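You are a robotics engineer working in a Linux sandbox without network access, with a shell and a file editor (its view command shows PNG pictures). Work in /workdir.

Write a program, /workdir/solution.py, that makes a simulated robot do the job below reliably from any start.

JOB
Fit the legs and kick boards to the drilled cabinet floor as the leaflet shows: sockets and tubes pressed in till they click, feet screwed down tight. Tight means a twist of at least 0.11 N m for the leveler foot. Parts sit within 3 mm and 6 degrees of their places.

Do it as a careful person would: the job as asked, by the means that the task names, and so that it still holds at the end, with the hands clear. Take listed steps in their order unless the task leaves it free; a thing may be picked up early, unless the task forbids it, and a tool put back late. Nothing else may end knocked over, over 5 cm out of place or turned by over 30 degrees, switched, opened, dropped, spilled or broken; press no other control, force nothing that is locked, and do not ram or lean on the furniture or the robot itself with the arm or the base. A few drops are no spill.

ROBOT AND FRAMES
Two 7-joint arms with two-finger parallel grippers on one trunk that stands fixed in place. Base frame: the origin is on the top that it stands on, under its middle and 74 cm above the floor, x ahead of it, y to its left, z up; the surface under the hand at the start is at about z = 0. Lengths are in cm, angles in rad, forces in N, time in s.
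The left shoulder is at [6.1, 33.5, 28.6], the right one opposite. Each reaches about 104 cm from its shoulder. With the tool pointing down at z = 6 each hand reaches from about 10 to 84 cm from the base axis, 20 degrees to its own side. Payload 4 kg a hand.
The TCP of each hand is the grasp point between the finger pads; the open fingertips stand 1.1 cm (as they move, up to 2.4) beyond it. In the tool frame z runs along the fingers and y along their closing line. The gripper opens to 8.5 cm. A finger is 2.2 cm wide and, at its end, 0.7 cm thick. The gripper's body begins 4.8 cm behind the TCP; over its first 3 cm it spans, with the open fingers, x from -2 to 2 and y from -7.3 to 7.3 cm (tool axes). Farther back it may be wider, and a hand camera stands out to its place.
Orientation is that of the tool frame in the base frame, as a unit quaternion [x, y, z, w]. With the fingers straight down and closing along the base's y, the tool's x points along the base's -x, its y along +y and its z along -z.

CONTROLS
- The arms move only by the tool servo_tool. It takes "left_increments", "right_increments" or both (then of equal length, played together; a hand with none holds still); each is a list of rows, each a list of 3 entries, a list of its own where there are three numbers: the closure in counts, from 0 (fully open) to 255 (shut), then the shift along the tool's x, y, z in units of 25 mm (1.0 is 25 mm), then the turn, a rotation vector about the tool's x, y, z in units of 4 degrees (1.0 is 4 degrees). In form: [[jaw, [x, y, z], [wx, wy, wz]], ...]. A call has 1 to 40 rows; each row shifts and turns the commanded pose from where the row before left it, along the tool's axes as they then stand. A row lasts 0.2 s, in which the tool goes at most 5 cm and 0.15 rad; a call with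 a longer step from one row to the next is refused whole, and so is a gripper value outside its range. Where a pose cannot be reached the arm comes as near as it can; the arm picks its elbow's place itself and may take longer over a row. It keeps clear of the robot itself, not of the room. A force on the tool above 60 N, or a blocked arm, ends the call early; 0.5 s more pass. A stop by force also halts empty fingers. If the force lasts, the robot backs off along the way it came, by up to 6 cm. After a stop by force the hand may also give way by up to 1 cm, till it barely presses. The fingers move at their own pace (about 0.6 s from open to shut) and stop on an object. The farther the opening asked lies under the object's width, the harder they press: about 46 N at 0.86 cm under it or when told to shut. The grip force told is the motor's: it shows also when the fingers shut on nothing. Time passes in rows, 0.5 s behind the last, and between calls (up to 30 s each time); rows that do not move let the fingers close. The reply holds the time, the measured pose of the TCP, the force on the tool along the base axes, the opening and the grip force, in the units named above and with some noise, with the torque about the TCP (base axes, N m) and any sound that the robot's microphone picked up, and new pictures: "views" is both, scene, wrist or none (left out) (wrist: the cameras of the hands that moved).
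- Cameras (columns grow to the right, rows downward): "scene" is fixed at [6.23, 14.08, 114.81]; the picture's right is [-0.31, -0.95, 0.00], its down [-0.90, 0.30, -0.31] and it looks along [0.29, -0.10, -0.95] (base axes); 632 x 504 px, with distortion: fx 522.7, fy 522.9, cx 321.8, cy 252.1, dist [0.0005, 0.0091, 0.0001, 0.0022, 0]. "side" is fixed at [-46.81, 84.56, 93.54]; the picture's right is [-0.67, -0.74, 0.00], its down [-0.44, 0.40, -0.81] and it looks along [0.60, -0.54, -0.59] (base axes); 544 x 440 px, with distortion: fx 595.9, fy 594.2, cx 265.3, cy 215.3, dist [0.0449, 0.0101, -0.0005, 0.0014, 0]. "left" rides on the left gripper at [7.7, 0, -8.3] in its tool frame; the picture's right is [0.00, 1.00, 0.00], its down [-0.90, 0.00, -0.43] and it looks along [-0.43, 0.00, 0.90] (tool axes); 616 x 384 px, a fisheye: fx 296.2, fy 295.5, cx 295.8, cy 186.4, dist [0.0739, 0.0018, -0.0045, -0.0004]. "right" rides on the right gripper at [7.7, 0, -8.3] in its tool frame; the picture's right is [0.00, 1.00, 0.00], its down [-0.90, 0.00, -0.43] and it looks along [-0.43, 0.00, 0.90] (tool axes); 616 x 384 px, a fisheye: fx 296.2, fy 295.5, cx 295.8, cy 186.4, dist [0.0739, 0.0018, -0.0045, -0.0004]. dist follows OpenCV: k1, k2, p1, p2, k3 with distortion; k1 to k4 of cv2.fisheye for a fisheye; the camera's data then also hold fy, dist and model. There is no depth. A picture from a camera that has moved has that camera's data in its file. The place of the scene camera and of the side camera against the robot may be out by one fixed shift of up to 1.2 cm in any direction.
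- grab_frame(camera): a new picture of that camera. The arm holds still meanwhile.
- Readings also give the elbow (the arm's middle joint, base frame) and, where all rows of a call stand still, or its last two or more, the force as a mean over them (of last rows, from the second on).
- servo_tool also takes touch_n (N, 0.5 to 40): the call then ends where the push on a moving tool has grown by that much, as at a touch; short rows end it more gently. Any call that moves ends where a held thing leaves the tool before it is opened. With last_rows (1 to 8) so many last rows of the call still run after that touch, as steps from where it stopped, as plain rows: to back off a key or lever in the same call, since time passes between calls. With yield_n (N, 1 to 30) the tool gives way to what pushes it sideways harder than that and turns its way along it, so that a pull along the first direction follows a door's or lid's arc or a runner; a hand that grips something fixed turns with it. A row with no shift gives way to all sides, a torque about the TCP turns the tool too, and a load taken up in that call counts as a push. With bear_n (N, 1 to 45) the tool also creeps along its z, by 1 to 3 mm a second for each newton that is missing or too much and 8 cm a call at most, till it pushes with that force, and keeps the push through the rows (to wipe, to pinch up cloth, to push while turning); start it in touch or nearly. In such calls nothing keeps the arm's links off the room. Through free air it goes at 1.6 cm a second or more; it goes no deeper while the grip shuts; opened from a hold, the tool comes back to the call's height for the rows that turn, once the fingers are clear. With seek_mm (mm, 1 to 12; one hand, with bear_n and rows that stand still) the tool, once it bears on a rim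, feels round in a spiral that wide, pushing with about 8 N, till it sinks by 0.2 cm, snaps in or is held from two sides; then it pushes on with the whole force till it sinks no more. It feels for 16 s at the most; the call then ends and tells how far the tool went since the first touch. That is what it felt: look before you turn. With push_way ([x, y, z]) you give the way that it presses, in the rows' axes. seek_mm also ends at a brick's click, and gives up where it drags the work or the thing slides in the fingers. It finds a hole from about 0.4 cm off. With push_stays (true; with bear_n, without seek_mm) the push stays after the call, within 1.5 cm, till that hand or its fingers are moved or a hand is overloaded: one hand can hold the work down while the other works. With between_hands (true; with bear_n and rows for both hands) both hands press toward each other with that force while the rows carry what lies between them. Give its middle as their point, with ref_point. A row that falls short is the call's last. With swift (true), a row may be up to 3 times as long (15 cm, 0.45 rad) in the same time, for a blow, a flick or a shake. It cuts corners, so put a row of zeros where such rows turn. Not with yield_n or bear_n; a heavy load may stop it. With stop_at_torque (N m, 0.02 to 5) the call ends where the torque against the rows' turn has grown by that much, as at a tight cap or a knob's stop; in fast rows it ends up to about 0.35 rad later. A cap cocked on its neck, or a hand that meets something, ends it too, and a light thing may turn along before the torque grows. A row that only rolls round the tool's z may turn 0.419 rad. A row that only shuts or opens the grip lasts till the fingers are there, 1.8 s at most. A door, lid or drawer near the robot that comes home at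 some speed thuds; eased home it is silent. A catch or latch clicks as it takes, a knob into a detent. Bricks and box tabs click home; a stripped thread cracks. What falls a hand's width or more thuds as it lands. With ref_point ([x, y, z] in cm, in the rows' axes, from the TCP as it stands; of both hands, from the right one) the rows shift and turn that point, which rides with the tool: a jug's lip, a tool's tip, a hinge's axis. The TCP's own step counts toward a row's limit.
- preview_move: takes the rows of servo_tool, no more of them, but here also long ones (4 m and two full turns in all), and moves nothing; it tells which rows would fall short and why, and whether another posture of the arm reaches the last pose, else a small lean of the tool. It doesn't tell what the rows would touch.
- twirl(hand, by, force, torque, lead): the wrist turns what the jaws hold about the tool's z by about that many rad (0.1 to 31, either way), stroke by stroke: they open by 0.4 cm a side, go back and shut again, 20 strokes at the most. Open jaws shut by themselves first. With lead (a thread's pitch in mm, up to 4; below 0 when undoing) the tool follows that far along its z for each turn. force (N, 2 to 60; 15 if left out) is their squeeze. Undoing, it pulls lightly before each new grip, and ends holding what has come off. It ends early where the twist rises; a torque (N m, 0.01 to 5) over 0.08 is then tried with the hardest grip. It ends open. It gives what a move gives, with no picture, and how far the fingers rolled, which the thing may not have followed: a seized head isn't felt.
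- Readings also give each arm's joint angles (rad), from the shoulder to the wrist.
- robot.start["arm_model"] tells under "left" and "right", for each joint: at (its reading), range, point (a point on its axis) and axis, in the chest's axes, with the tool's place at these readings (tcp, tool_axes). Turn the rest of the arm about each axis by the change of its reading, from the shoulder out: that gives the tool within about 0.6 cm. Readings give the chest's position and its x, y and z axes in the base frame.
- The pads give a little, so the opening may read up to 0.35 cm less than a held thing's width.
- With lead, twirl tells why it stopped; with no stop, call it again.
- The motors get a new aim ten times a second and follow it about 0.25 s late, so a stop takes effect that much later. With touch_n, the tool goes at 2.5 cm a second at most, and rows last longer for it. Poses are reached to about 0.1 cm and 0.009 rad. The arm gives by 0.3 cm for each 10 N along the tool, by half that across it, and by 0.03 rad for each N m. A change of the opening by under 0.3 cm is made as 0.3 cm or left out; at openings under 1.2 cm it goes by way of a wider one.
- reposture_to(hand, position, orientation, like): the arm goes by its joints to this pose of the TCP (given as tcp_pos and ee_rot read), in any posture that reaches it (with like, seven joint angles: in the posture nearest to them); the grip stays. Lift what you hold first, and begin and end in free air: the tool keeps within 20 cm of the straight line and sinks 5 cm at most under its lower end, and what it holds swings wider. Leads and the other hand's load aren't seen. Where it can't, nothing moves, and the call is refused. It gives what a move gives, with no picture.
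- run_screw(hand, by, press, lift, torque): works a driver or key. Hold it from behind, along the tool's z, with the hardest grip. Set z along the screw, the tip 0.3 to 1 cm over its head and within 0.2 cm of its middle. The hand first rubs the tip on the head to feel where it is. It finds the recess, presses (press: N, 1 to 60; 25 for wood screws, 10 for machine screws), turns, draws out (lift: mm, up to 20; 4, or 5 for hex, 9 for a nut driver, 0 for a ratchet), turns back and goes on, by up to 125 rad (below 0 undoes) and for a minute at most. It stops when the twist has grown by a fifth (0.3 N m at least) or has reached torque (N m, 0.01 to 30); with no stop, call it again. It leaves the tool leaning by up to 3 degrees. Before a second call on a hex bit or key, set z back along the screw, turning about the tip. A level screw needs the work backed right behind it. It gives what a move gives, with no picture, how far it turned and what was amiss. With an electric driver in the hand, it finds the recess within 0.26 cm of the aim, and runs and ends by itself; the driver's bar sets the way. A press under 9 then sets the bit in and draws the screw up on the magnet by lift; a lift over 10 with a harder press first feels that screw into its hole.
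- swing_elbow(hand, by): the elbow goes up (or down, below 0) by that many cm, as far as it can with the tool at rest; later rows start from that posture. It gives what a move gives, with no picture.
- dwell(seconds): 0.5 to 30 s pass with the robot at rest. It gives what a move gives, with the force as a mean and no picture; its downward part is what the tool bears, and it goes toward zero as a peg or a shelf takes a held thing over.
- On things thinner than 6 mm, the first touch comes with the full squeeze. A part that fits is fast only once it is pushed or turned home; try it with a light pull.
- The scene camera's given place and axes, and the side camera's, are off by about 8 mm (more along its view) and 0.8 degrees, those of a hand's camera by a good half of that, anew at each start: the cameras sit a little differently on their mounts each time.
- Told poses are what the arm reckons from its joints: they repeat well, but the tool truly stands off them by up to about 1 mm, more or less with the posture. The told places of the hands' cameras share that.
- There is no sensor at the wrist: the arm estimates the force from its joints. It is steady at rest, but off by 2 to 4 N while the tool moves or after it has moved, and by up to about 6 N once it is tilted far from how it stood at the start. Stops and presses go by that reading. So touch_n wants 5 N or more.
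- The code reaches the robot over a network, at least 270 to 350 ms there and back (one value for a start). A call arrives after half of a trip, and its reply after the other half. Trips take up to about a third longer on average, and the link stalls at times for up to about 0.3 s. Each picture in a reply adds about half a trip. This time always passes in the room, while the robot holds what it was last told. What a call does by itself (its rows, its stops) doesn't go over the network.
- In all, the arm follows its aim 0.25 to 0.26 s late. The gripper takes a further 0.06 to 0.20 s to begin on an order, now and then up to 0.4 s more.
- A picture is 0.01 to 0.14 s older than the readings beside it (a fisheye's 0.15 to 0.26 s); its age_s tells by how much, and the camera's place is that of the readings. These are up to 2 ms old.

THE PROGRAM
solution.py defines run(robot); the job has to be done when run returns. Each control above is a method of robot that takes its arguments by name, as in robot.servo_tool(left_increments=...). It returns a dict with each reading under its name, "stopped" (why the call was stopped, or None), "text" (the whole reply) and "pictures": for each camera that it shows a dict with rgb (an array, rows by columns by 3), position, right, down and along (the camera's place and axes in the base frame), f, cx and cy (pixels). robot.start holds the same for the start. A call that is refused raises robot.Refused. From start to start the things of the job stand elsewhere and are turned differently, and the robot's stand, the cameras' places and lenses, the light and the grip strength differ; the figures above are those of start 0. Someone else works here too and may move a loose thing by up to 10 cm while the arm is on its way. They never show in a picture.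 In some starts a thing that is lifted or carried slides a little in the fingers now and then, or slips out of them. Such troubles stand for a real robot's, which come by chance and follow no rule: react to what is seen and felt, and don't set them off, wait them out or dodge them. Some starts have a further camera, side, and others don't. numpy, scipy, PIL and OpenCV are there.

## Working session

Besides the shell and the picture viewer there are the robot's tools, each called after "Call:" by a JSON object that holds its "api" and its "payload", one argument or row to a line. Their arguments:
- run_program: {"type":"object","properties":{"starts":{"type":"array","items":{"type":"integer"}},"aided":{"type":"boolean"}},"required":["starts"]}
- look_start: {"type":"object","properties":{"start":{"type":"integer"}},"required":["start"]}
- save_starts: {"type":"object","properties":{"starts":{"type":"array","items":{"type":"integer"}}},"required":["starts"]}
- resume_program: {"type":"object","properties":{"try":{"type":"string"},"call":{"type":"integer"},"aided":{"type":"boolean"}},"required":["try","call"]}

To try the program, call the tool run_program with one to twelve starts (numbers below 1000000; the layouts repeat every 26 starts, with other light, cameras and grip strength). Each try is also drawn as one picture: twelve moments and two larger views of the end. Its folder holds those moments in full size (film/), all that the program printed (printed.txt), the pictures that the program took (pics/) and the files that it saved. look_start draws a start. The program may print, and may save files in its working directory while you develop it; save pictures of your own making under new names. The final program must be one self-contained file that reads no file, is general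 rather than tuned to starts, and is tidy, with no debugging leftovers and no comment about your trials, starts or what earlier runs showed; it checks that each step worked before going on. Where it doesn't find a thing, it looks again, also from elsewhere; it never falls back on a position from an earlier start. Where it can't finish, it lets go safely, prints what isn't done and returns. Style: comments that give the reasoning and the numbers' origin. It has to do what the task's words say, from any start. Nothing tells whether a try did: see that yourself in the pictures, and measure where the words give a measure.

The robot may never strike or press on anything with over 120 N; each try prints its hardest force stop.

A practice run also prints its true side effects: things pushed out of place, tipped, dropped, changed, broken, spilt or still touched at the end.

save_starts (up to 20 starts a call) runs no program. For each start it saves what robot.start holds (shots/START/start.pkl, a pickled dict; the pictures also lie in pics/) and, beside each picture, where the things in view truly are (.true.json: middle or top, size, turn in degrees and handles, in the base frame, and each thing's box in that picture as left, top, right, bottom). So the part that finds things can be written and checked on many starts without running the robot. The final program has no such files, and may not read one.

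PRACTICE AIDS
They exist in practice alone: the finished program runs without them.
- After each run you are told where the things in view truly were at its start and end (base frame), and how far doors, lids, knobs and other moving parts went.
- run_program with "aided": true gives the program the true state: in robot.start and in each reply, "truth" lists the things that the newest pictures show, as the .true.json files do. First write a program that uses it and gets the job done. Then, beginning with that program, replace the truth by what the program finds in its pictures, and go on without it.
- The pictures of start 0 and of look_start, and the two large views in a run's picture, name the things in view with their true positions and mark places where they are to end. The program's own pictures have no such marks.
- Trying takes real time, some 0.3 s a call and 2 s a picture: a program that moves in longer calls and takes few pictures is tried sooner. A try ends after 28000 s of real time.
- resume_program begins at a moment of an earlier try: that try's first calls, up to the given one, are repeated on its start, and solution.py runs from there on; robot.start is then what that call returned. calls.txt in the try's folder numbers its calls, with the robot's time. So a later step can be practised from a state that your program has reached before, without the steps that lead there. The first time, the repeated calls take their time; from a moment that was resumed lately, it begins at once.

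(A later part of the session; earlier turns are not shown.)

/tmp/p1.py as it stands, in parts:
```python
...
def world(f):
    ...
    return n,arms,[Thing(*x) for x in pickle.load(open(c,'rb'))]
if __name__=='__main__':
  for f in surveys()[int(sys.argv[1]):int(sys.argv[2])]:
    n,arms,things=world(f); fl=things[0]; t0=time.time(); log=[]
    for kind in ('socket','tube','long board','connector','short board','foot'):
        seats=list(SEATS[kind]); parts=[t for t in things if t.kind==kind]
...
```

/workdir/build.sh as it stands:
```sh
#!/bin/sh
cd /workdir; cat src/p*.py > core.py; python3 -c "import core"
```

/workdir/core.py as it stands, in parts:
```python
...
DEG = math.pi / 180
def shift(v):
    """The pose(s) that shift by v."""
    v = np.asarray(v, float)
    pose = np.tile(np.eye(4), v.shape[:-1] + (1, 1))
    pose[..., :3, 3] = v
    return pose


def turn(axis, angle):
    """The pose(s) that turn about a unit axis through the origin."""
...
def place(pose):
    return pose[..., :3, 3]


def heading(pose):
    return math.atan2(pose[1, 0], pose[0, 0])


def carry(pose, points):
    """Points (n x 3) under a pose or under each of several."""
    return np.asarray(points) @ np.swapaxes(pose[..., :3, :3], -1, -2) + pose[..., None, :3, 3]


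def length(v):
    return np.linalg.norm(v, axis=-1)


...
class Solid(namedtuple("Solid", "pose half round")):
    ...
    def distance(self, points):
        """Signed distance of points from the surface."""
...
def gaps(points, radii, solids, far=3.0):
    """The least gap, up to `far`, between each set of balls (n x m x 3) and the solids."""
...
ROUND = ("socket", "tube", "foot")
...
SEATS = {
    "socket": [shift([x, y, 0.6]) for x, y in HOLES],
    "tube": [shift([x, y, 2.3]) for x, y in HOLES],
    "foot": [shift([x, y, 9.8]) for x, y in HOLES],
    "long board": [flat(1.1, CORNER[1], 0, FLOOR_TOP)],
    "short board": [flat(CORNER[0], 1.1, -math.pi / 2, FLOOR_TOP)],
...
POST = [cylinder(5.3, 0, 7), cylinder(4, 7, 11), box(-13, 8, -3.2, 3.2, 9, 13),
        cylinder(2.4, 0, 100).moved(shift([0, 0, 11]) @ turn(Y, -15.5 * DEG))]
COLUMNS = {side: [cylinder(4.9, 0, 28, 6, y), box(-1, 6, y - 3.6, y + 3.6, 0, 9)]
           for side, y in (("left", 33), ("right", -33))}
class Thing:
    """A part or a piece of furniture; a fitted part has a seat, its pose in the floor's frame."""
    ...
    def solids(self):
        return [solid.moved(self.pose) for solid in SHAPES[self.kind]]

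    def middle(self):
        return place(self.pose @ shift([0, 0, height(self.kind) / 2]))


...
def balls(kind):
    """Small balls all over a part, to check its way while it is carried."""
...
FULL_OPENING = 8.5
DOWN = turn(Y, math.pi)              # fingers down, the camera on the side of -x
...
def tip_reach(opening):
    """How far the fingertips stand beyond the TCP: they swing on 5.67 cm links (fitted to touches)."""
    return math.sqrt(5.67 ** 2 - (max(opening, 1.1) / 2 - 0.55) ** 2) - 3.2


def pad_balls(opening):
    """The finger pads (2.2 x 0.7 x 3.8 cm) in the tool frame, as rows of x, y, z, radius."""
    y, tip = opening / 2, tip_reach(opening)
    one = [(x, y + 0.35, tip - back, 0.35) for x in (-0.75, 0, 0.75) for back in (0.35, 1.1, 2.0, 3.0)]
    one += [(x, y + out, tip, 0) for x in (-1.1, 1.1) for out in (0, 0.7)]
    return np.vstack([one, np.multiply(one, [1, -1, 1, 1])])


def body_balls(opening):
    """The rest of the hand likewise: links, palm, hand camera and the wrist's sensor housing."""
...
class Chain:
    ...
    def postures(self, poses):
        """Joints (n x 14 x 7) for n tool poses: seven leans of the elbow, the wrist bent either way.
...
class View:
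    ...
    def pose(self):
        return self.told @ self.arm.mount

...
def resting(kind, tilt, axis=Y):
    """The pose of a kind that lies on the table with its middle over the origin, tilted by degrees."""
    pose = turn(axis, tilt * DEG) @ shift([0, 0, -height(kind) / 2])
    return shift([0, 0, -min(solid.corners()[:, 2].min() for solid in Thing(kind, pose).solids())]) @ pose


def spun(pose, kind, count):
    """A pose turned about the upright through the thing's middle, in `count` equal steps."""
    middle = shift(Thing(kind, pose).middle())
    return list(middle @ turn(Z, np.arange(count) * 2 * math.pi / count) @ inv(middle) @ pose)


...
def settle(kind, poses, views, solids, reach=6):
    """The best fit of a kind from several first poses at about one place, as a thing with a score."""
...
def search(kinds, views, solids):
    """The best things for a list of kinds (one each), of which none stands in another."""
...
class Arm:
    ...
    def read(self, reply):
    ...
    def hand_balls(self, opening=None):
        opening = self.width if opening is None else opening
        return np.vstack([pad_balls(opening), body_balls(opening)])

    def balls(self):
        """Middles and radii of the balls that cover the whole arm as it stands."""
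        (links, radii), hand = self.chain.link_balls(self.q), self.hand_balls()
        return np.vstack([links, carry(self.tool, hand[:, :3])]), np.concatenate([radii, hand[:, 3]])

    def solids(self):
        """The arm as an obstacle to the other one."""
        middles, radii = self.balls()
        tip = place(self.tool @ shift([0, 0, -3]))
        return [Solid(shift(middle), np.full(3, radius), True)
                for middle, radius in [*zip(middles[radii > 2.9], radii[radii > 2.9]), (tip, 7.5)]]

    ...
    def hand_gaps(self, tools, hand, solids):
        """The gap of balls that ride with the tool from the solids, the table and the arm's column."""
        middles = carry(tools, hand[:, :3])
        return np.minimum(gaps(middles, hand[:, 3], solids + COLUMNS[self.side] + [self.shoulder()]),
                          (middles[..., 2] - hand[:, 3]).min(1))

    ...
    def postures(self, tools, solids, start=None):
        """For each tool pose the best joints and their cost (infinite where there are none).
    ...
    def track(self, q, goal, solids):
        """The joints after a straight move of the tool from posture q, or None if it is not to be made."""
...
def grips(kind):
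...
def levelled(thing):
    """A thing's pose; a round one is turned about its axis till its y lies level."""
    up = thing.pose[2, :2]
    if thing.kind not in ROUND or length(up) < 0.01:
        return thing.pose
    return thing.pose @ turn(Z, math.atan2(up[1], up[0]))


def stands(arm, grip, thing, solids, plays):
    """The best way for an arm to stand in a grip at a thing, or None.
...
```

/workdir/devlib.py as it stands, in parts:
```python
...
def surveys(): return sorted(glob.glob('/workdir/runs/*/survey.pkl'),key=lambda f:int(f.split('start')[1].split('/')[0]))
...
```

View /workdir/v/a.png

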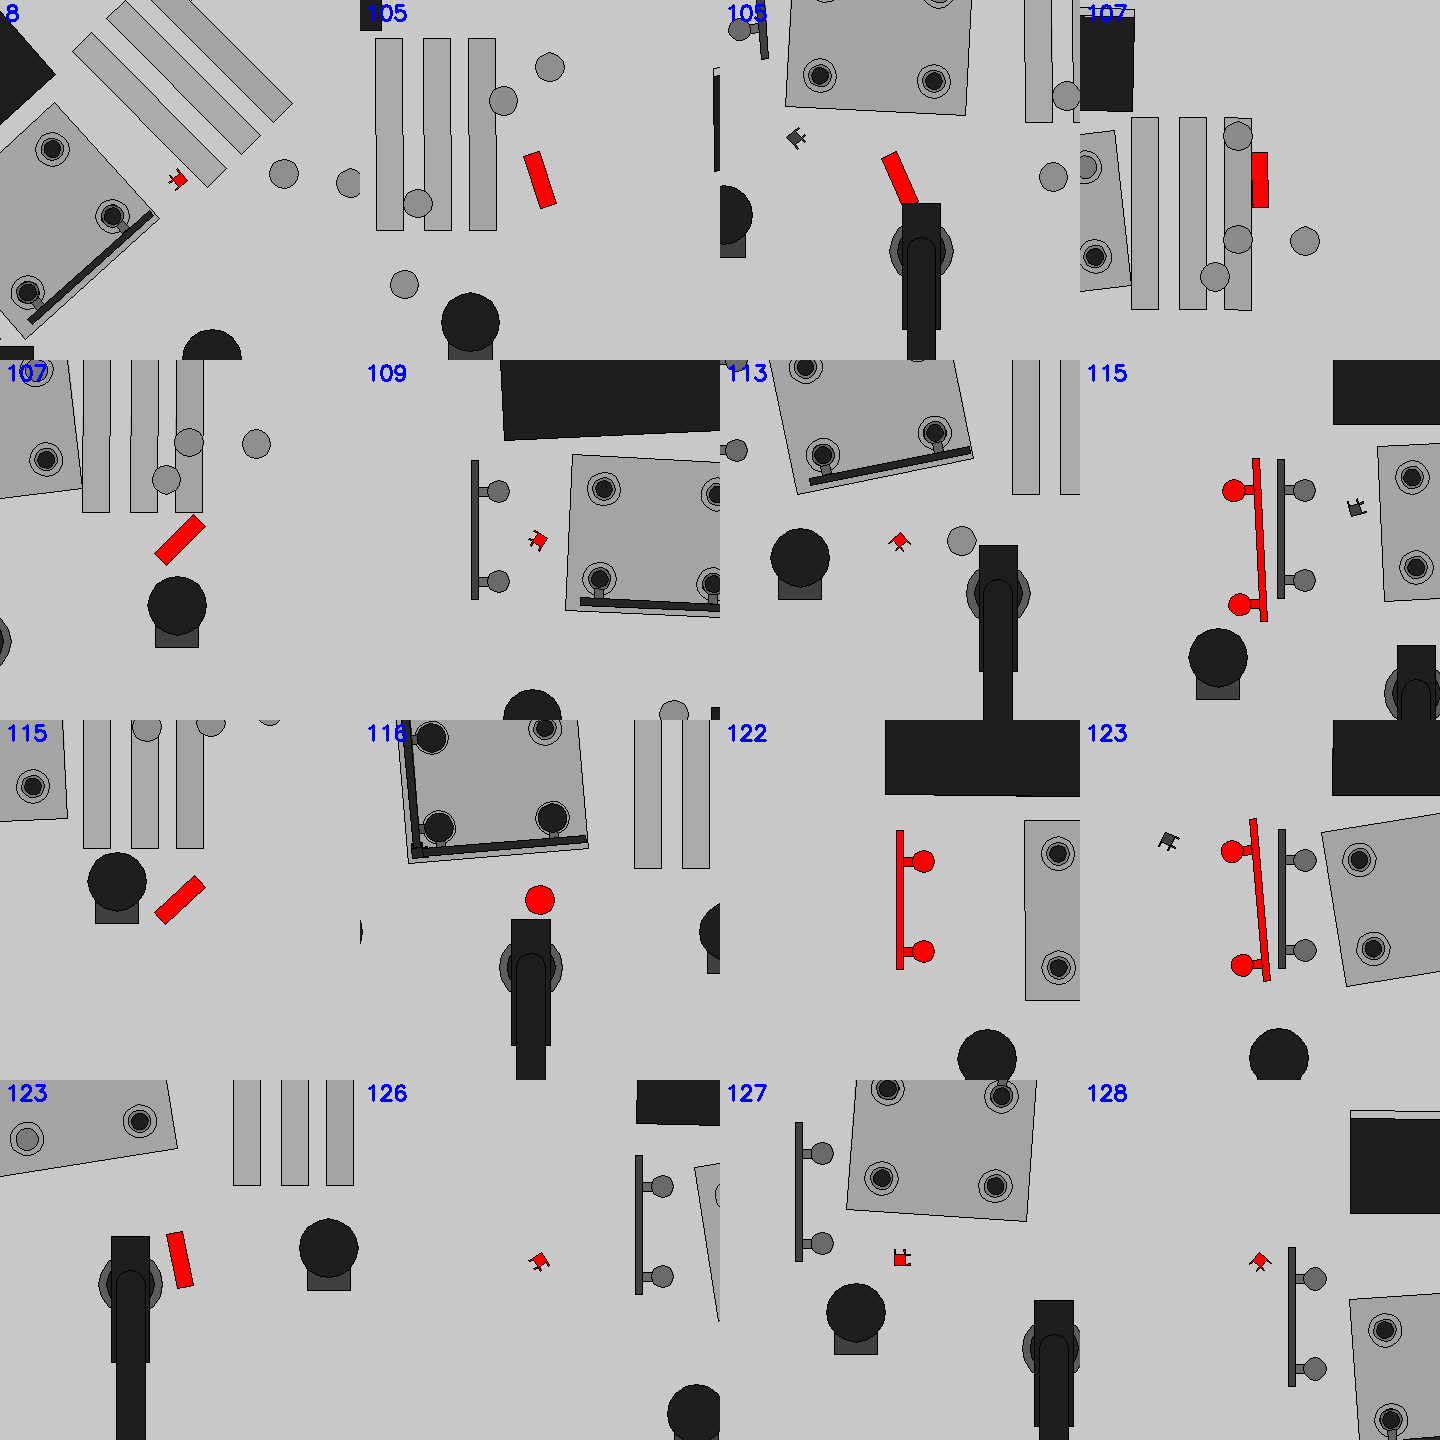

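```bash
cd /workdir && cat > /tmp/p3.py <<'E'
sys_path=__import__('sys').path.insert(0,'/tmp')
from p1 import *
def why(arm,g,thing,solids,play):
    tools = levelled(thing) @ g.tools
    tools = tools[(tools[:, 2, 2] < 0.1) & (np.abs(tools[:, 2, 1]) < 0.55)]
    if not len(tools): return 'none'
    ways = (shift(np.outer([0, 1.5, 3, 5, LIFT], Z))[:, None] @ tools).reshape(-1, 4, 4)
    gap=lambda hand,solids: arm.hand_gaps(ways, hand, solids).reshape(5, -1).min(0)
    o=g.width+play
    G=np.array([gap(pad_balls(g.width),solids)-.1,gap(body_balls(o),solids)-.3,gap(pad_balls(o+.3),solids)-.1,gap(arm.hand_balls(o),thing.solids())])
    q,c=arm.postures(tools,solids); q0,c0=arm.postures(tools,[])
    i=(np.minimum(G.min(0),0.01)+0.001*np.isfinite(c)).argmax()
    tk=np.isfinite(c[i]) and arm.track(q[i], shift([0, 0, LIFT]) @ tools[i], solids) is not None
    return '%s post %.1f/%.1f tr %d'%(G[:,i].round(1),c[i],c0[i],tk)
def case(n,kind,xy):
    _,arms,things=world(glob.glob(f'/workdir/runs/*_start{n}/survey.pkl')[0])
    part=min([t for t in things if t.kind==kind],key=lambda t:length(t.middle()[:2]-xy))
    order=['socket','tube','long board','connector','short board','foot']; fl=things[0]
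    for k in order[:order.index(kind)+1]:
        for t,s in zip([t for t in things if t.kind==k and t is not part],SEATS[k]): t.pose=fl.pose@s
    return arms,things,part,fl
if __name__=='__main__':
  for n,kind,xy,put,gi in [(8,'connector',(36,-28),1,(0,10)),(109,'connector',(36,32),1,(0,10)),(122,'short board',(32,48),1,(0,25)),(105,'tube',(30,-45),0,(3,9,12,15,21)),(107,'tube',(17,-33),0,(3,9,21,22,23,24)),(115,'tube',(3,-43),0,(3,9,21,22,23,24)),(116,'foot',(11,-2),0,(0,2,3,4,5)),(123,'tube',(4,-8),0,(3,4,9,10,21,22,23,24))]:
    arms,things,part,fl=case(n,kind,xy)
    print(n,kind,xy)
    for i in gi:
        print('  ',i,' | '.join(why(a,grips(kind)[i],Thing(kind,fl.pose@SEATS[kind][-1]) if put else part,POST+COLUMNS[b.side]+b.solids()+[s for t in things if t is not part for s in t.solids()],1.0 if put else .8) for a,b in (arms,arms[::-1])))
E
python3 /tmp/p3.py
```

```text
8 connector (36, -28)
   0 [ 0.2 -0.   0.8  0.5] post 1.0/1.0 tr 1 | [ 0.2 -0.   0.8  0.5] post 1.1/1.1 tr 1
   10 [ 0.2 -0.   0.8  0.5] post 0.9/0.9 tr 1 | [ 0.2 -0.   0.8  0.5] post 1.5/1.5 tr 1
109 connector (36, 32)
   0 [0.2 0.1 0.9 0.5] post inf/inf tr 0 | [0.2 0.1 0.9 0.5] post 0.9/0.9 tr 1
   10 [0.2 0.1 0.9 0.5] post inf/inf tr 0 | [0.2 0.1 0.9 0.5] post 1.2/1.2 tr 1
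122 short board (32, 48)
   0 [2.9 2.7 2.9 0.4] post inf/inf tr 0 | [2.9 2.7 2.9 0.4] post 0.9/0.9 tr 1
   25 [2.9 2.7 2.9 0.4] post inf/inf tr 0 | [2.9 2.7 2.9 0.4] post 1.2/1.2 tr 1
105 tube (30, -45)
   3 [0.2 1.9 0.2 0.3] post inf/inf tr 0 | [0.2 1.9 0.2 0.3] post inf/inf tr 0
   9 [0.2 2.1 0.2 0.3] post inf/inf tr 0 | [0.2 2.1 0.2 0.3] post inf/inf tr 0
   12 [0.2 2.1 0.2 0.3] post inf/inf tr 0 | [0.2 2.1 0.2 0.3] post inf/inf tr 0
   15 [0.2 2.1 0.3 0.3] post inf/inf tr 0 | [0.2 2.1 0.3 0.3] post inf/inf tr 0
   21 [0.2 1.9 0.3 0.3] post inf/inf tr 0 | [0.2 1.9 0.3 0.3] post inf/inf tr 0
107 tube (17, -33)
   3 [-0.7 -0.4 -1.  -0.8] post 1.0/1.0 tr 1 | [-0.7 -0.4 -1.  -0.8] post inf/inf tr 0
   9 [-0.7  0.7 -0.9 -0.8] post 1.2/1.2 tr 1 | [-0.7  0.7 -0.9 -0.8] post inf/inf tr 0
   21 [-0.4  1.2 -0.4 -0.3] post 0.9/0.9 tr 1 | [-0.4  1.2 -0.4 -0.3] post inf/inf tr 0
   22 [-0.4  0.1 -0.4 -0.3] post 1.0/0.9 tr 1 | [-0.4  0.1 -0.4 -0.3] post inf/inf tr 0
   23 [ 0.1  0.5 -0.   0.3] post inf/0.9 tr 0 | [ 0.1  0.5 -0.   0.3] post inf/inf tr 0
   24 [-0.4  0.9 -0.4 -0.3] post 1.1/1.1 tr 1 | [-0.4  0.4 -0.4 -0.3] post inf/inf tr 0
115 tube (3, -43)
   3 [-0.7 -1.1 -1.  -0.8] post inf/2.3 tr 0 | [-0.7 -1.1 -1.  -0.8] post 2.0/2.0 tr 1
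   9 [-0.4 -0.7 -0.4 -0.3] post inf/1.6 tr 0 | [-0.4 -0.7 -0.4 -0.4] post inf/inf tr 0
   21 [-0.4  0.9 -0.4 -0.3] post inf/inf tr 0 | [-0.4  1.2 -0.4 -0.3] post inf/inf tr 0
   22 [-0.4  0.4 -0.4 -0.3] post inf/inf tr 0 | [-0.4  0.4 -0.4 -0.3] post inf/inf tr 0
   23 [0.1 0.6 0.3 0.3] post inf/inf tr 0 | [0.1 0.9 0.3 0.3] post inf/inf tr 0
   24 [-0.4  0.9 -0.4 -0.3] post inf/inf tr 0 | [-0.4  1.2 -0.4 -0.3] post inf/inf tr 0
116 foot (11, -2)
   0 [ 0.9 -0.6  0.8  0.4] post 1.2/1.2 tr 1 | [ 0.9 -0.6  0.8  0.4] post 1.6/1.6 tr 1
   2 [-0.1 -0.5 -0.5  0.4] post 0.9/0.9 tr 1 | [-0.1 -0.5 -0.5  0.4] post inf/inf tr 0
   3 [ 0.2 -0.3  0.   0.4] post 1.1/1.1 tr 1 | [ 0.2 -0.3  0.   0.4] post 1.9/1.9 tr 1
   4 [-0.  -0.5 -0.5  0.4] post 0.9/0.9 tr 1 | [-0.  -0.5 -0.5  0.4] post inf/inf tr 0
   5 [-0.  -0.5 -0.5  0.4] post 1.2/1.2 tr 1 | [-0.  -0.5 -0.5  0.4] post inf/inf tr 0
123 tube (4, -8)
   3 [-0.4 -0.4 -0.4 -0.3] post 0.9/0.9 tr 1 | [-0.4 -0.4 -0.4 -0.3] post 1.3/1.3 tr 1
   4 [ 0.2 -0.4  0.2  0.3] post 1.0/0.9 tr 1 | [ 0.2 -0.4  0.2  0.3] post 1.1/1.0 tr 1
   9 [-0.4 -0.3 -0.4 -0.3] post 0.8/0.8 tr 1 | [-0.4 -0.3 -0.4 -0.3] post inf/inf tr 0
   10 [-0.4 -0.1 -0.4 -0.3] post 0.8/0.8 tr 1 | [-0.4 -0.1 -0.4 -0.3] post 1.7/1.7 tr 1
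   21 [-0.4 -0.  -0.4 -0.3] post 1.0/1.0 tr 1 | [-0.4 -0.  -0.4 -0.3] post inf/inf tr 0
   22 [-0.4  0.  -0.4 -0.3] post 1.0/1.0 tr 1 | [-0.4  0.  -0.4 -0.3] post inf/inf tr 0
   23 [-0.4 -0.7 -0.4 -0.3] post 1.0/1.0 tr 1 | [-0.4 -0.7 -0.4 -0.3] post inf/inf tr 0
   24 [-0.4 -0.  -0.4 -0.3] post 1.0/1.0 tr 1 | [-0.4 -0.  -0.4 -0.3] post inf/inf tr 0
```

```bash
cd /workdir && cat > src/p5_plan.py <<'E'


# ======================================================================== choosing grips

# A grip: tool poses in the part's frame (all round the axis for a round part), the part's width
# there, what speaks against it, and whether it is firm and upright enough to fit the part with.
Grip = namedtuple("Grip", "tools width cost fits")
Stand = namedtuple("Stand", "cost tool q opening")      # one of those poses as an arm can take it
Plan = namedtuple("Plan", "cost arm part grip pick goal put")
LIFT = 7.0                           # parts are approached from, and lifted to, this far above
PICK_PLAYS, PUT_PLAYS = (2.6, 1.4, 0.8), (1.4, 0.8)     # how much wider than a part the fingers open


def grip(point, width, spins, pitch, bite, cost, fits=True):
    """Fingers round a point of the part, pitched by degrees, their tips `bite` cm past the point."""
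    tool = turn(Y, pitch * DEG) @ DOWN @ shift([0, 0, bite - tip_reach(width)])
    return Grip(shift(point) @ turn(Z, np.multiply(spins, DEG)) @ tool, width, cost, fits)


@functools.cache
def grips(kind):
    """The ways to hold a kind, the best first."""
    around, both, found = np.arange(0, 360, 15), (-1, 1), []
    if kind == "socket":             # by the collar, the fingertips just short of the flange
        found.append(grip([0, 0, 2.9], 3.7, around, 0, 1.05, 0))
        found += [grip([0, 0, 3.3], 3.7, around, s * pitch, 0.9, 0.5 + pitch / 40)
                  for pitch in (10, 20, 35) for s in both]
    elif kind == "foot":             # by the pad's rim; in the rack the tips cannot go under it
        found += [grip([0, 0, 2.7], 4.8, around, 0, bite, 1.1 - bite) for bite in (1.1, 0.65)]
        found += [grip([0, 0, 2.7], 4.8, around, s * pitch, 0.4, 1 + pitch / 40)
                  for pitch in (10, 20, 35) for s in both]
    elif kind == "tube":
        found += [grip([0, 0, 6.6], 2.8, around, pitch, 1.5, abs(pitch) / 40) for pitch in (0, -25, 25)]
        # Lying, its axis is 1.4 over the table, and a fingertip's corner may go 1.15 under the axis.
        # Beside a rack (1.4 or 1.8 high) it can only be pinched from above its widest part.
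        for pitch, s, z, under in itertools.product(range(45, 136, 15), both, (5.4, 7.6, 1.8), (1.15, 0.6, -0.2, -0.6)):
            if under > 0 or pitch == 90:
                bite = (under - 1.1 * abs(math.cos(pitch * DEG))) / math.sin(pitch * DEG)
                found.append(grip([0, 0, z], 2.8, around, s * pitch, bite,
                                  0.5 + abs(z - 5.4) / 3 + 2 * (1.15 - under), pitch <= 60 and z > 5 and under > 1))
    elif kind == "connector":        # its +x side takes the long board, so no finger may lie there
        found += [grip([0.4, 0.4, z], 2.6, [spin], pitch, 1.4, abs(pitch) / 40 + (z - 7) / 2, spin % 180 == 0)
                  for spin in (0, 90, 180, 270) for pitch in (0, -20, 20, -40, 40) for z in (7, 8)]
    else:                            # boards: across the upper edge, best over the middle
        found += [grip([x, 0, 7.0], 1.2, [spin], pitch, bite, abs(pitch) / 40 + abs(x) / 4 + 1.6 - bite)
                  for spin in (0, 180) for x in (0, -3, 3, -6, 6) for pitch in (0, -20, 20, -40, 40)
                  for bite in (1.6, 0.0)]
    return sorted(found, key=lambda way: way.cost)


def levelled(thing):
    """A thing's pose; a round one is turned about its axis till its y lies level."""
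    up = thing.pose[2, :2]
    if thing.kind not in ROUND or length(up) < 0.01:
        return thing.pose
    return thing.pose @ turn(Z, math.atan2(up[1], up[0]))


def stand(arm, grip, thing, solids, plays):
    """The best way for an arm to stand in a grip at a thing, or None.

    The hand must get there from above with its fingers open by one of the plays, the first for choice.
    """
    tools = levelled(thing) @ grip.tools
    tools = tools[(tools[:, 2, 2] < -0.3) & (np.abs(tools[:, 2, 1]) < 0.55)]
    near = [solid for solid in solids if solid.distance(thing.middle()[None])[0] < 30]
    if len(tools):
        tools = tools[arm.hand_gaps(tools, pad_balls(grip.width), near) > 0.1]
    if not len(tools):
        return None
    ways = (shift(np.outer([0, 1.5, 3, 5, LIFT], Z))[:, None] @ tools).reshape(-1, 4, 4)

    def gap(hand, solids):
        return arm.hand_gaps(ways, hand, solids).reshape(5, -1).min(0)

    cost, openings = np.full((2, len(tools)), np.inf)
    for i, opening in enumerate(np.minimum(grip.width + np.array(plays), FULL_OPENING)):
        if np.isinf(cost).any():
            body = gap(body_balls(opening), near)
            free = (np.isinf(cost) & (body > 0.25) & (gap(pad_balls(opening + 0.2), near) > 0.1)
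                    & (gap(arm.hand_balls(opening), thing.solids()) > 0))
            cost[free], openings[free] = 0.5 * i + 0.6 * np.maximum(1.8 - body[free], 0), opening
    tools, cost, openings = (values[np.isfinite(cost)] for values in (tools, cost, openings))
    if not len(tools):
        return None
    q, posture_cost = arm.postures(tools, solids)
    cost += posture_cost + 1.5 * (1 + tools[:, 2, 2]) + 4 * np.abs(tools[:, 2, 1])      # best upright and level
    for i in np.argsort(cost)[:3]:
        if np.isfinite(cost[i]) and arm.track(q[i], shift([0, 0, LIFT]) @ tools[i], solids) is not None:
            return Stand(cost[i], tools[i], q[i], openings[i])
    return None


class Planner:
    """Finds the arm and the grip that bring a part to a goal, while all else stays as it is."""

    def __init__(self, arms, solids):
        """solids(arm, part) gives what is in an arm's way besides that part."""
        self.arms, self.solids, self.stands = arms, functools.cache(solids), {}

    def stand(self, arm, way, thing, part, plays):
        key = arm, id(way), thing, part, plays
        if key not in self.stands:
            self.stands[key] = stand(arm, way, thing, self.solids(arm, part), plays)
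        return self.stands[key]

    def best(self, part, start, goals, fitting):
        """The best plan that takes the part from a start to one of the goals (all things of its kind)."""
        best = None
        for way in grips(part.kind):
            if best and best.cost < way.cost + 2:       # picking and putting hardly ever cost less
                break
            for arm in self.arms if way.fits or not fitting else ():
                pick = self.stand(arm, way, start, part, PICK_PLAYS)
                for goal in goals if pick else ():
                    put = self.stand(arm, way, goal, part, PUT_PLAYS)
                    if put and (not best or way.cost + pick.cost + put.cost < best.cost):
                        best = Plan(way.cost + pick.cost + put.cost, arm, part, way, pick, goal, put)
        return best

    def direct(self, parts, seats):
        """The best plan that fits one of the parts in one of the seats, or None."""
        found = [self.best(part, part, seats, True) for part in parts]
        return min(filter(None, found), key=lambda plan: plan.cost, default=None)

    def staged(self, part, seats, spots):
        """The best plan that sets a part down on one of the spots so that it can be fitted from there."""
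        kind, found = part.kind, []
        for tilt in (0, 90) if kind == "tube" else (0,):
            for spot in spots:
                goals = [Thing(kind, pose) for pose in
                         spun(shift(spot) @ resting(kind, tilt), kind, 8 if tilt or kind not in ROUND else 1)]
                others = self.solids(self.arms[0], part)
                for goal in goals:
                    points = carry(goal.pose, balls(kind))
                    if gaps(points[None, points[:, 2] > spot[2] + 1], 0, others)[0] > 0.9:
                        first = self.best(part, part, [goal], False)
                        second = first and self.best(part, goal, seats, True)
                        if second:
                            found.append(first._replace(cost=first.cost + second.cost + tilt / 45))
                if len(found) > 2:
                    break
        return min(found, key=lambda plan: plan.cost, default=None)
E
./build.sh; cat > /tmp/p4.py <<'E'
sys_path=__import__('sys').path.insert(0,'/tmp')
from p1 import *
def spots_for(things,part,fl):
    g=np.array([(x,y,0) for x in range(14,60,3) for y in range(-57,58,3)],float)
    sol=[s for t in things if t is not part for s in t.solids()]+POST+COLUMNS['left']+COLUMNS['right']
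    room=np.min([s.distance(g+[0,0,1]) for s in sol],0)
    reach=np.array([length(g[:,:2]-[6,y]) for y in (33.5,-33.5)])
    ok=np.clip(np.minimum(reach-30,66-reach),-10,5)
    score=np.minimum(room,10)+ok.max(0)+0.3*ok.min(0)-0.05*length(g-part.middle())-99*(room<5)
    out=[place(fl.pose@shift([0,0,1.8]))]
    for _ in range(6):
        i=score.argmax(); out.append(g[i]); score[length(g-g[i])<12]=-999
    return out
if __name__=='__main__':
 for f in surveys()[int(sys.argv[1]):int(sys.argv[2])]:
  for flip in (0,1):
    n,arms,things=world(f); fl=things[0]; t0=time.time(); log=[]
    if flip:
        for t in things:
            if t.kind=='tube' and t.pose[2,2]<.5: t.pose=spun(t.pose,'tube',2)[1]
    def solids(a,p):
        b=arms[a is arms[0]]
        return POST+COLUMNS[b.side]+b.solids()+[s for t in things if t is not p for s in t.solids()]
    for kind in ('socket','tube','long board','connector','short board','foot')[:2 if flip else 6]:
        seats=[Thing(kind,fl.pose@s) for s in SEATS[kind]]; parts=[t for t in things if t.kind==kind]
        while parts:
            P=Planner(arms,solids); p=P.direct(parts,seats)
            if p:
                if p.cost>4: log.append('%s%s%.0f'%(kind[0],p.arm.side[0].upper(),p.cost))
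                p.part.pose=p.goal.pose; parts.remove(p.part); seats.remove(p.goal); continue
            t1=time.time()
            p=min(filter(None,[P.staged(x,seats,spots_for(things,x,fl)) for x in parts]),key=lambda p:p.cost,default=None)
            if p:
                log.append('[%s%s%.0f g%.1f %s %ds]'%(kind[0],p.arm.side[0].upper(),p.cost,p.grip.cost,tuple(p.goal.middle().round(0).astype(int).tolist()),time.time()-t1)); p.part.pose=p.goal.pose; continue
            log.append('NONE %s %s'%(kind,[tuple(p.middle().round(0).astype(int).tolist()) for p in parts]))
            for p,s in zip(parts,seats): p.pose=s.pose
            break
    print(n,n%26,'flip'*flip,round(time.time()-t0),' '.join(log),flush=True)
E
(python3 /tmp/p4.py 0 13 > /tmp/o1 2>&1 & python3 /tmp/p4.py 13 26 > /tmp/o2 2>&1; wait); cat /tmp/o1 /tmp/o2
```

```text
0 0  7 [tL7 g1.7 (47, -9, 5) 3s]
0 0 flip 7 tL4 [tL8 g0.5 (26, 2, 3) 3s]
8 8  10 [tR7 g1.6 (50, -57, 5) 3s] lR4
8 8 flip 20 [tL7 g0.5 (29, -4, 3) 10s] [tL7 g1.6 (50, 39, 5) 6s]
105 1  30 [tR7 g0.5 (36, 7, 3) 11s] [tL7 g1.6 (36, 7, 6) 9s] [tR8 g0.5 (36, 7, 3) 3s]
105 1 flip 9 [tL8 g0.5 (36, 7, 3) 4s]
106 2  11 tR4 [tL7 g1.7 (35, -12, 5) 6s]
106 2 flip 7 
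107 3  13 [tL9 g1.6 (37, -1, 3) 7s] [tR10 g3.2 (37, -1, 3) 2s]
107 3 flip 11 [tR8 g0.5 (37, -1, 3) 6s] [tR10 g3.2 (37, -1, 3) 2s]
108 4  25 tR6 [tR7 g0.5 (36, 20, 3) 11s] [tL7 g0.5 (36, 20, 3) 6s] [tL10 g3.2 (36, 20, 3) 2s]
108 4 flip 12 tL4 [tL8 g0.5 (36, 20, 3) 6s] [tL10 g3.2 (36, 20, 3) 2s]
109 5  11 [tR7 g0.5 (36, 12, 3) 3s] [cL4 g0.0 (36, 12, 6) 1s]
109 5 flip 7 [tR7 g1.7 (36, 12, 6) 3s]
110 6  20 [tR7 g0.5 (38, 17, 3) 9s] [tL8 g0.5 (38, 17, 3) 5s] cL5
110 6 flip 5 
111 7  8 tL4 [tL6 g2.3 (35, 15, 5) 3s]
111 7 flip 6 tR4 [tR8 g2.3 (32, -57, 5) 3s]
112 8  11 [tL7 g1.6 (41, 18, 5) 3s] lR4
112 8 flip 18 [tL7 g0.5 (29, -4, 3) 8s] [tL8 g1.6 (44, 15, 5) 5s]
113 9  28 NONE connector [(9, 16, 4)]
113 9 flip 4 
114 10  5 tL4
114 10 flip 8 tL5 [tL7 g0.5 (38, 5, 3) 3s]
115 11  17 [tL7 g0.5 (29, -9, 3) 7s] [tR10 g0.5 (29, -9, 3) 4s] lR5
115 11 flip 14 tL6 [tR7 g0.5 (29, -9, 3) 7s] [tL8 g0.5 (29, -9, 3) 3s]
116 12  7 NONE foot [(11, -2, 2)]
116 12 flip 4 
117 13  30 [tL6 g1.7 (38, -8, 6) 12s] [tL7 g0.5 (38, -8, 3) 8s] [tL8 g0.5 (38, -8, 3) 4s]
117 13 flip 7 [tR7 g2.3 (38, -8, 6) 3s]
118 14  9 [tL8 g1.6 (53, 15, 5) 4s]
118 14 flip 16 tR4 tL5 [tR7 g1.7 (35, -17, 6) 9s] [tL9 g2.8 (35, -17, 6) 4s]
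119 15  14 tL6 [tR7 g0.5 (35, -3, 3) 7s] [tR9 g0.5 (35, -3, 3) 3s]
119 15 flip 4 tR4
120 16  34 [tR6 g1.7 (59, -36, 5) 13s] [tR7 g0.5 (38, 13, 3) 10s] [tL9 g0.5 (38, 13, 3) 5s]
120 16 flip 5 
121 17  16 [tR7 g0.5 (38, 12, 3) 7s] [tR10 g2.8 (38, 12, 3) 2s] [cL4 g0.0 (38, 12, 6) 1s]
121 17 flip 6 tR4 [tR9 g3.2 (38, 12, 3) 2s]
122 18  15 [tL6 g1.7 (47, -33, 5) 7s] [tL11 g4.0 (31, 14, 3) 2s] sL6
122 18 flip 12 tL4 [tL7 g0.5 (31, 14, 3) 5s] [tL11 g4.0 (31, 14, 3) 2s]
123 19  35 [tR6 g0.5 (33, 9, 3) 13s] [tR7 g0.5 (33, 9, 3) 10s] [tR8 g2.3 (35, -12, 5) 5s] lL5
123 19 flip 9 [tL9 g2.3 (33, 9, 6) 5s]
124 20  9 [tL6 g1.6 (35, -5, 6) 4s]
124 20 flip 6 tR5 [tR7 g1.6 (59, -57, 5) 2s]
125 21  7 tR4 [tR10 g3.2 (37, -3, 3) 2s]
125 21 flip 11 tL5 [tR8 g2.3 (37, -3, 6) 6s] [tR10 g3.2 (37, -3, 3) 2s]
126 22  9 [tR7 g0.5 (37, 17, 3) 3s] [cL4 g0.0 (37, 17, 6) 0s]
126 22 flip 3 tR4
127 23  26 [tR7 g0.5 (35, 19, 3) 11s] [tR7 g0.5 (35, 19, 3) 6s] [tL10 g3.2 (35, 19, 3) 2s] [cR5 g0.5 (35, 19, 6) 1s]
127 23 flip 6 [tR10 g3.2 (35, 19, 3) 2s]
128 24  30 NONE connector [(42, 43, 4)] fL4
128 24 flip 20 [tR8 g0.5 (24, 12, 3) 10s] [tL8 g2.8 (44, -54, 5) 5s]
```

```bash
cd /workdir && cat > /tmp/p5.py <<'E'
sys_path=__import__('sys').path.insert(0,'/tmp')
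from p3 import *
for n,kind,xy,put,gi in [(113,'connector',(9,16),1,None),(128,'connector',(42,43),1,None),(116,'foot',(11,-2),0,None)]:
    arms,things,part,fl=case(n,kind,xy)
    print(n,kind,xy,place(fl.pose@SEATS[kind][-1]),heading(fl.pose)/DEG,part.middle())
    for i,g in enumerate(grips(kind)):
      if g.fits and i<24:
        print('  ',i,round(g.cost,1),' | '.join(why(a,g,Thing(kind,fl.pose@SEATS[kind][-1]) if put else part,POST+COLUMNS[b.side]+b.solids()+[s for t in things if t is not part for s in t.solids()],.8) for a,b in (arms,arms[::-1])))
E
python3 /tmp/p5.py
```

```text
113 connector (9, 16) [18.51 32.24  1.8 ] -78.69285334432801 [ 8.97 16.38  4.5 ]
   0 0.0 [ 0.2 -0.9  0.7 -0.6] post inf/inf tr 0 | [ 0.2 -0.4  0.7  0.3] post 1.7/0.9 tr 1
   2 0.0 [ 0.2 -0.9  0.7 -0.6] post inf/inf tr 0 | [ 0.2 -0.4  0.7  0.3] post 1.9/1.2 tr 1
   4 0.5 [ 0.2 -0.9  0.7 -0.6] post inf/inf tr 0 | [ 0.2 -0.4  0.7  0.4] post 1.6/0.9 tr 1
   5 0.5 [ 0.2 -1.5  0.7 -1.2] post inf/inf tr 0 | [ 0.2 -1.2  0.7  0.3] post inf/inf tr 0
   6 0.5 [ 0.2 -0.9  0.7  0.3] post inf/inf tr 0 | [ 0.2 -0.9  0.7  0.3] post 0.9/0.9 tr 1
   10 0.5 [ 0.2 -0.9  0.7 -0.6] post inf/inf tr 0 | [ 0.2 -0.4  0.7  0.4] post 1.9/1.2 tr 1
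   11 0.5 [ 0.2 -0.9  0.7  0.3] post inf/inf tr 0 | [ 0.2 -0.9  0.7  0.3] post 1.0/1.0 tr 1
   12 0.5 [ 0.2 -1.5  0.7 -1.2] post inf/inf tr 0 | [ 0.2 -1.2  0.7  0.3] post inf/inf tr 0
   16 1.0 [ 0.2 -1.5  0.7 -1.2] post inf/inf tr 0 | [ 0.2 -1.2  0.7  0.4] post inf/inf tr 0
   17 1.0 [ 0.2 -0.2  0.7  0.4] post inf/inf tr 0 | [ 0.2 -0.2  0.7  0.4] post 0.9/0.9 tr 1
   18 1.0 [ 0.2 -1.2  0.6 -0.9] post inf/inf tr 0 | [ 0.2 -1.   0.6  0.3] post inf/inf tr 0
   19 1.0 [ 0.2 -1.5  0.4  0.4] post 2.1/2.1 tr 1 | [ 0.2 -1.5  0.4  0.4] post 1.1/1.1 tr 1
128 connector (42, 43) [11.23 24.59  1.8 ] -86.12251925654351 [42.07 42.82  4.5 ]
   0 0.0 [ 0.2 -5.8  0.7 -5.5] post inf/inf tr 0 | [ 0.2 -5.3  0.7  0.3] post inf/0.9 tr 0
   2 0.0 [ 0.2 -1.   0.7 -0.7] post inf/inf tr 0 | [ 0.2 -0.5  0.7  0.3] post inf/1.3 tr 0
   4 0.5 [ 0.2 -5.8  0.7 -5.5] post inf/inf tr 0 | [ 0.2 -5.3  0.7  0.4] post inf/0.9 tr 0
   5 0.5 [ 0.2 -5.6  0.7 -5.3] post inf/inf tr 0 | [ 0.2 -5.6  0.7  0.3] post inf/1.0 tr 0
   6 0.5 [ 0.2 -3.2  0.7 -2.9] post inf/inf tr 0 | [ 0.2 -2.7  0.7  0.3] post 1.0/1.0 tr 1
   10 0.5 [ 0.2 -1.   0.7 -0.7] post inf/inf tr 0 | [ 0.2 -0.5  0.7  0.4] post inf/1.3 tr 0
   11 0.5 [ 0.2 -0.9  0.7  0.3] post inf/inf tr 0 | [ 0.2 -0.9  0.7  0.3] post 1.2/1.2 tr 1
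   12 0.5 [ 0.2 -5.1  0.7 -4.8] post inf/inf tr 0 | [ 0.2 -4.5  0.7  0.3] post inf/1.7 tr 0
   16 1.0 [ 0.2 -5.6  0.7 -5.3] post inf/inf tr 0 | [ 0.2 -5.6  0.7  0.4] post inf/1.1 tr 0
   17 1.0 [ 0.2 -3.2  0.7 -2.9] post inf/inf tr 0 | [ 0.2 -2.7  0.7  0.4] post 1.0/1.0 tr 1
   18 1.0 [ 0.2 -6.4  0.6 -6.1] post inf/inf tr 0 | [ 0.2 -6.1  0.6  0.3] post inf/inf tr 0
   19 1.0 [ 0.2 -1.5  0.4  0.4] post 1.7/1.7 tr 1 | [ 0.2 -1.5  0.4  0.4] post 1.3/1.3 tr 1
116 foot (11, -2) [39.91 -2.34  9.8 ] -85.14597225158975 [11.3 -1.5  1.7]
   0 0.0 [ 0.9 -0.6  0.8  0.4] post 1.2/1.2 tr 1 | [ 0.9 -0.6  0.8  0.4] post 1.6/1.6 tr 1
   1 0.5 [ 1.6 -0.4  1.6  0.4] post 1.2/1.2 tr 1 | [ 1.6 -0.4  1.6  0.4] post 1.6/1.6 tr 1
   2 1.2 [ 0.2 -0.4 -0.   0.4] post 0.9/0.9 tr 1 | [ 0.2 -0.4 -0.   0.4] post 2.1/2.1 tr 1
   3 1.2 [ 0.7 -0.8  0.4  0.4] post 1.1/1.1 tr 1 | [ 0.7 -0.8  0.4  0.4] post 0.9/0.9 tr 1
   4 1.5 [-0.1 -0.5 -0.5  0.4] post 0.9/0.9 tr 1 | [-0.1 -0.5 -0.5  0.4] post inf/inf tr 0
   5 1.5 [ 0.2 -0.3  0.   0.4] post 1.1/1.1 tr 1 | [ 0.2 -0.3  0.   0.4] post 1.9/1.9 tr 1
   6 1.9 [-0.  -0.5 -0.5  0.4] post 0.9/0.9 tr 1 | [-0.  -0.5 -0.5  0.4] post inf/inf tr 0
   7 1.9 [-0.  -0.5 -0.5  0.4] post 1.2/1.2 tr 1 | [-0.  -0.5 -0.5  0.4] post inf/inf tr 0
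```

```bash
cd /workdir && python3 - <<'E'
s=open('src/p5_plan.py').read()
s=s.replace('''def grip(point, width, spins, pitch, bite, cost, fits=True):
    """Fingers round a point of the part, pitched by degrees, their tips `bite` cm past the point."""
    tool = turn(Y, pitch * DEG) @ DOWN @ shift([0, 0, bite - tip_reach(width)])''','''def grip(point, width, spins, pitch, bite, cost, fits=True, aside=0.0):
    """Fingers round a point of the part, pitched by degrees, their tips `bite` cm past the point."""
    tool = turn(Y, pitch * DEG) @ DOWN @ shift([aside, 0, bite - tip_reach(width)])''')
s=s.replace('''                  for pitch in (10, 20, 35) for s in both]
    elif kind == "tube":''','''                  for pitch in (10, 20, 35) for s in both]
        found += [grip([0, 0, 2.7], 4.8, around, 0, 0.4, 3, False, 0.7 * s) for s in both]
    elif kind == "tube":''')
s=s.replace("for z in (7, 8)]","for z in (7, 8, 8.7)]")
open('src/p5_plan.py','w').write(s)
E
./build.sh; for r in "10 11" "13 14" "25 26"; do python3 /tmp/p4.py $r; done
mkdir -p dev; cp /tmp/p[1-5].py /tmp/f[12].py dev/
```

```text
113 9  12 [cR6 g0.0 (32, 21, 6) 5s]
113 9 flip 4 
116 12  7 [fL7 g3.0 (32, 6, 4) 0s]
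116 12 flip 3 
128 24  14 [cL7 g0.0 (24, 12, 6) 5s] cR4 fL4
128 24 flip 18 [tR8 g0.5 (24, 12, 3) 9s] [tL8 g2.8 (44, -54, 5) 5s]
```

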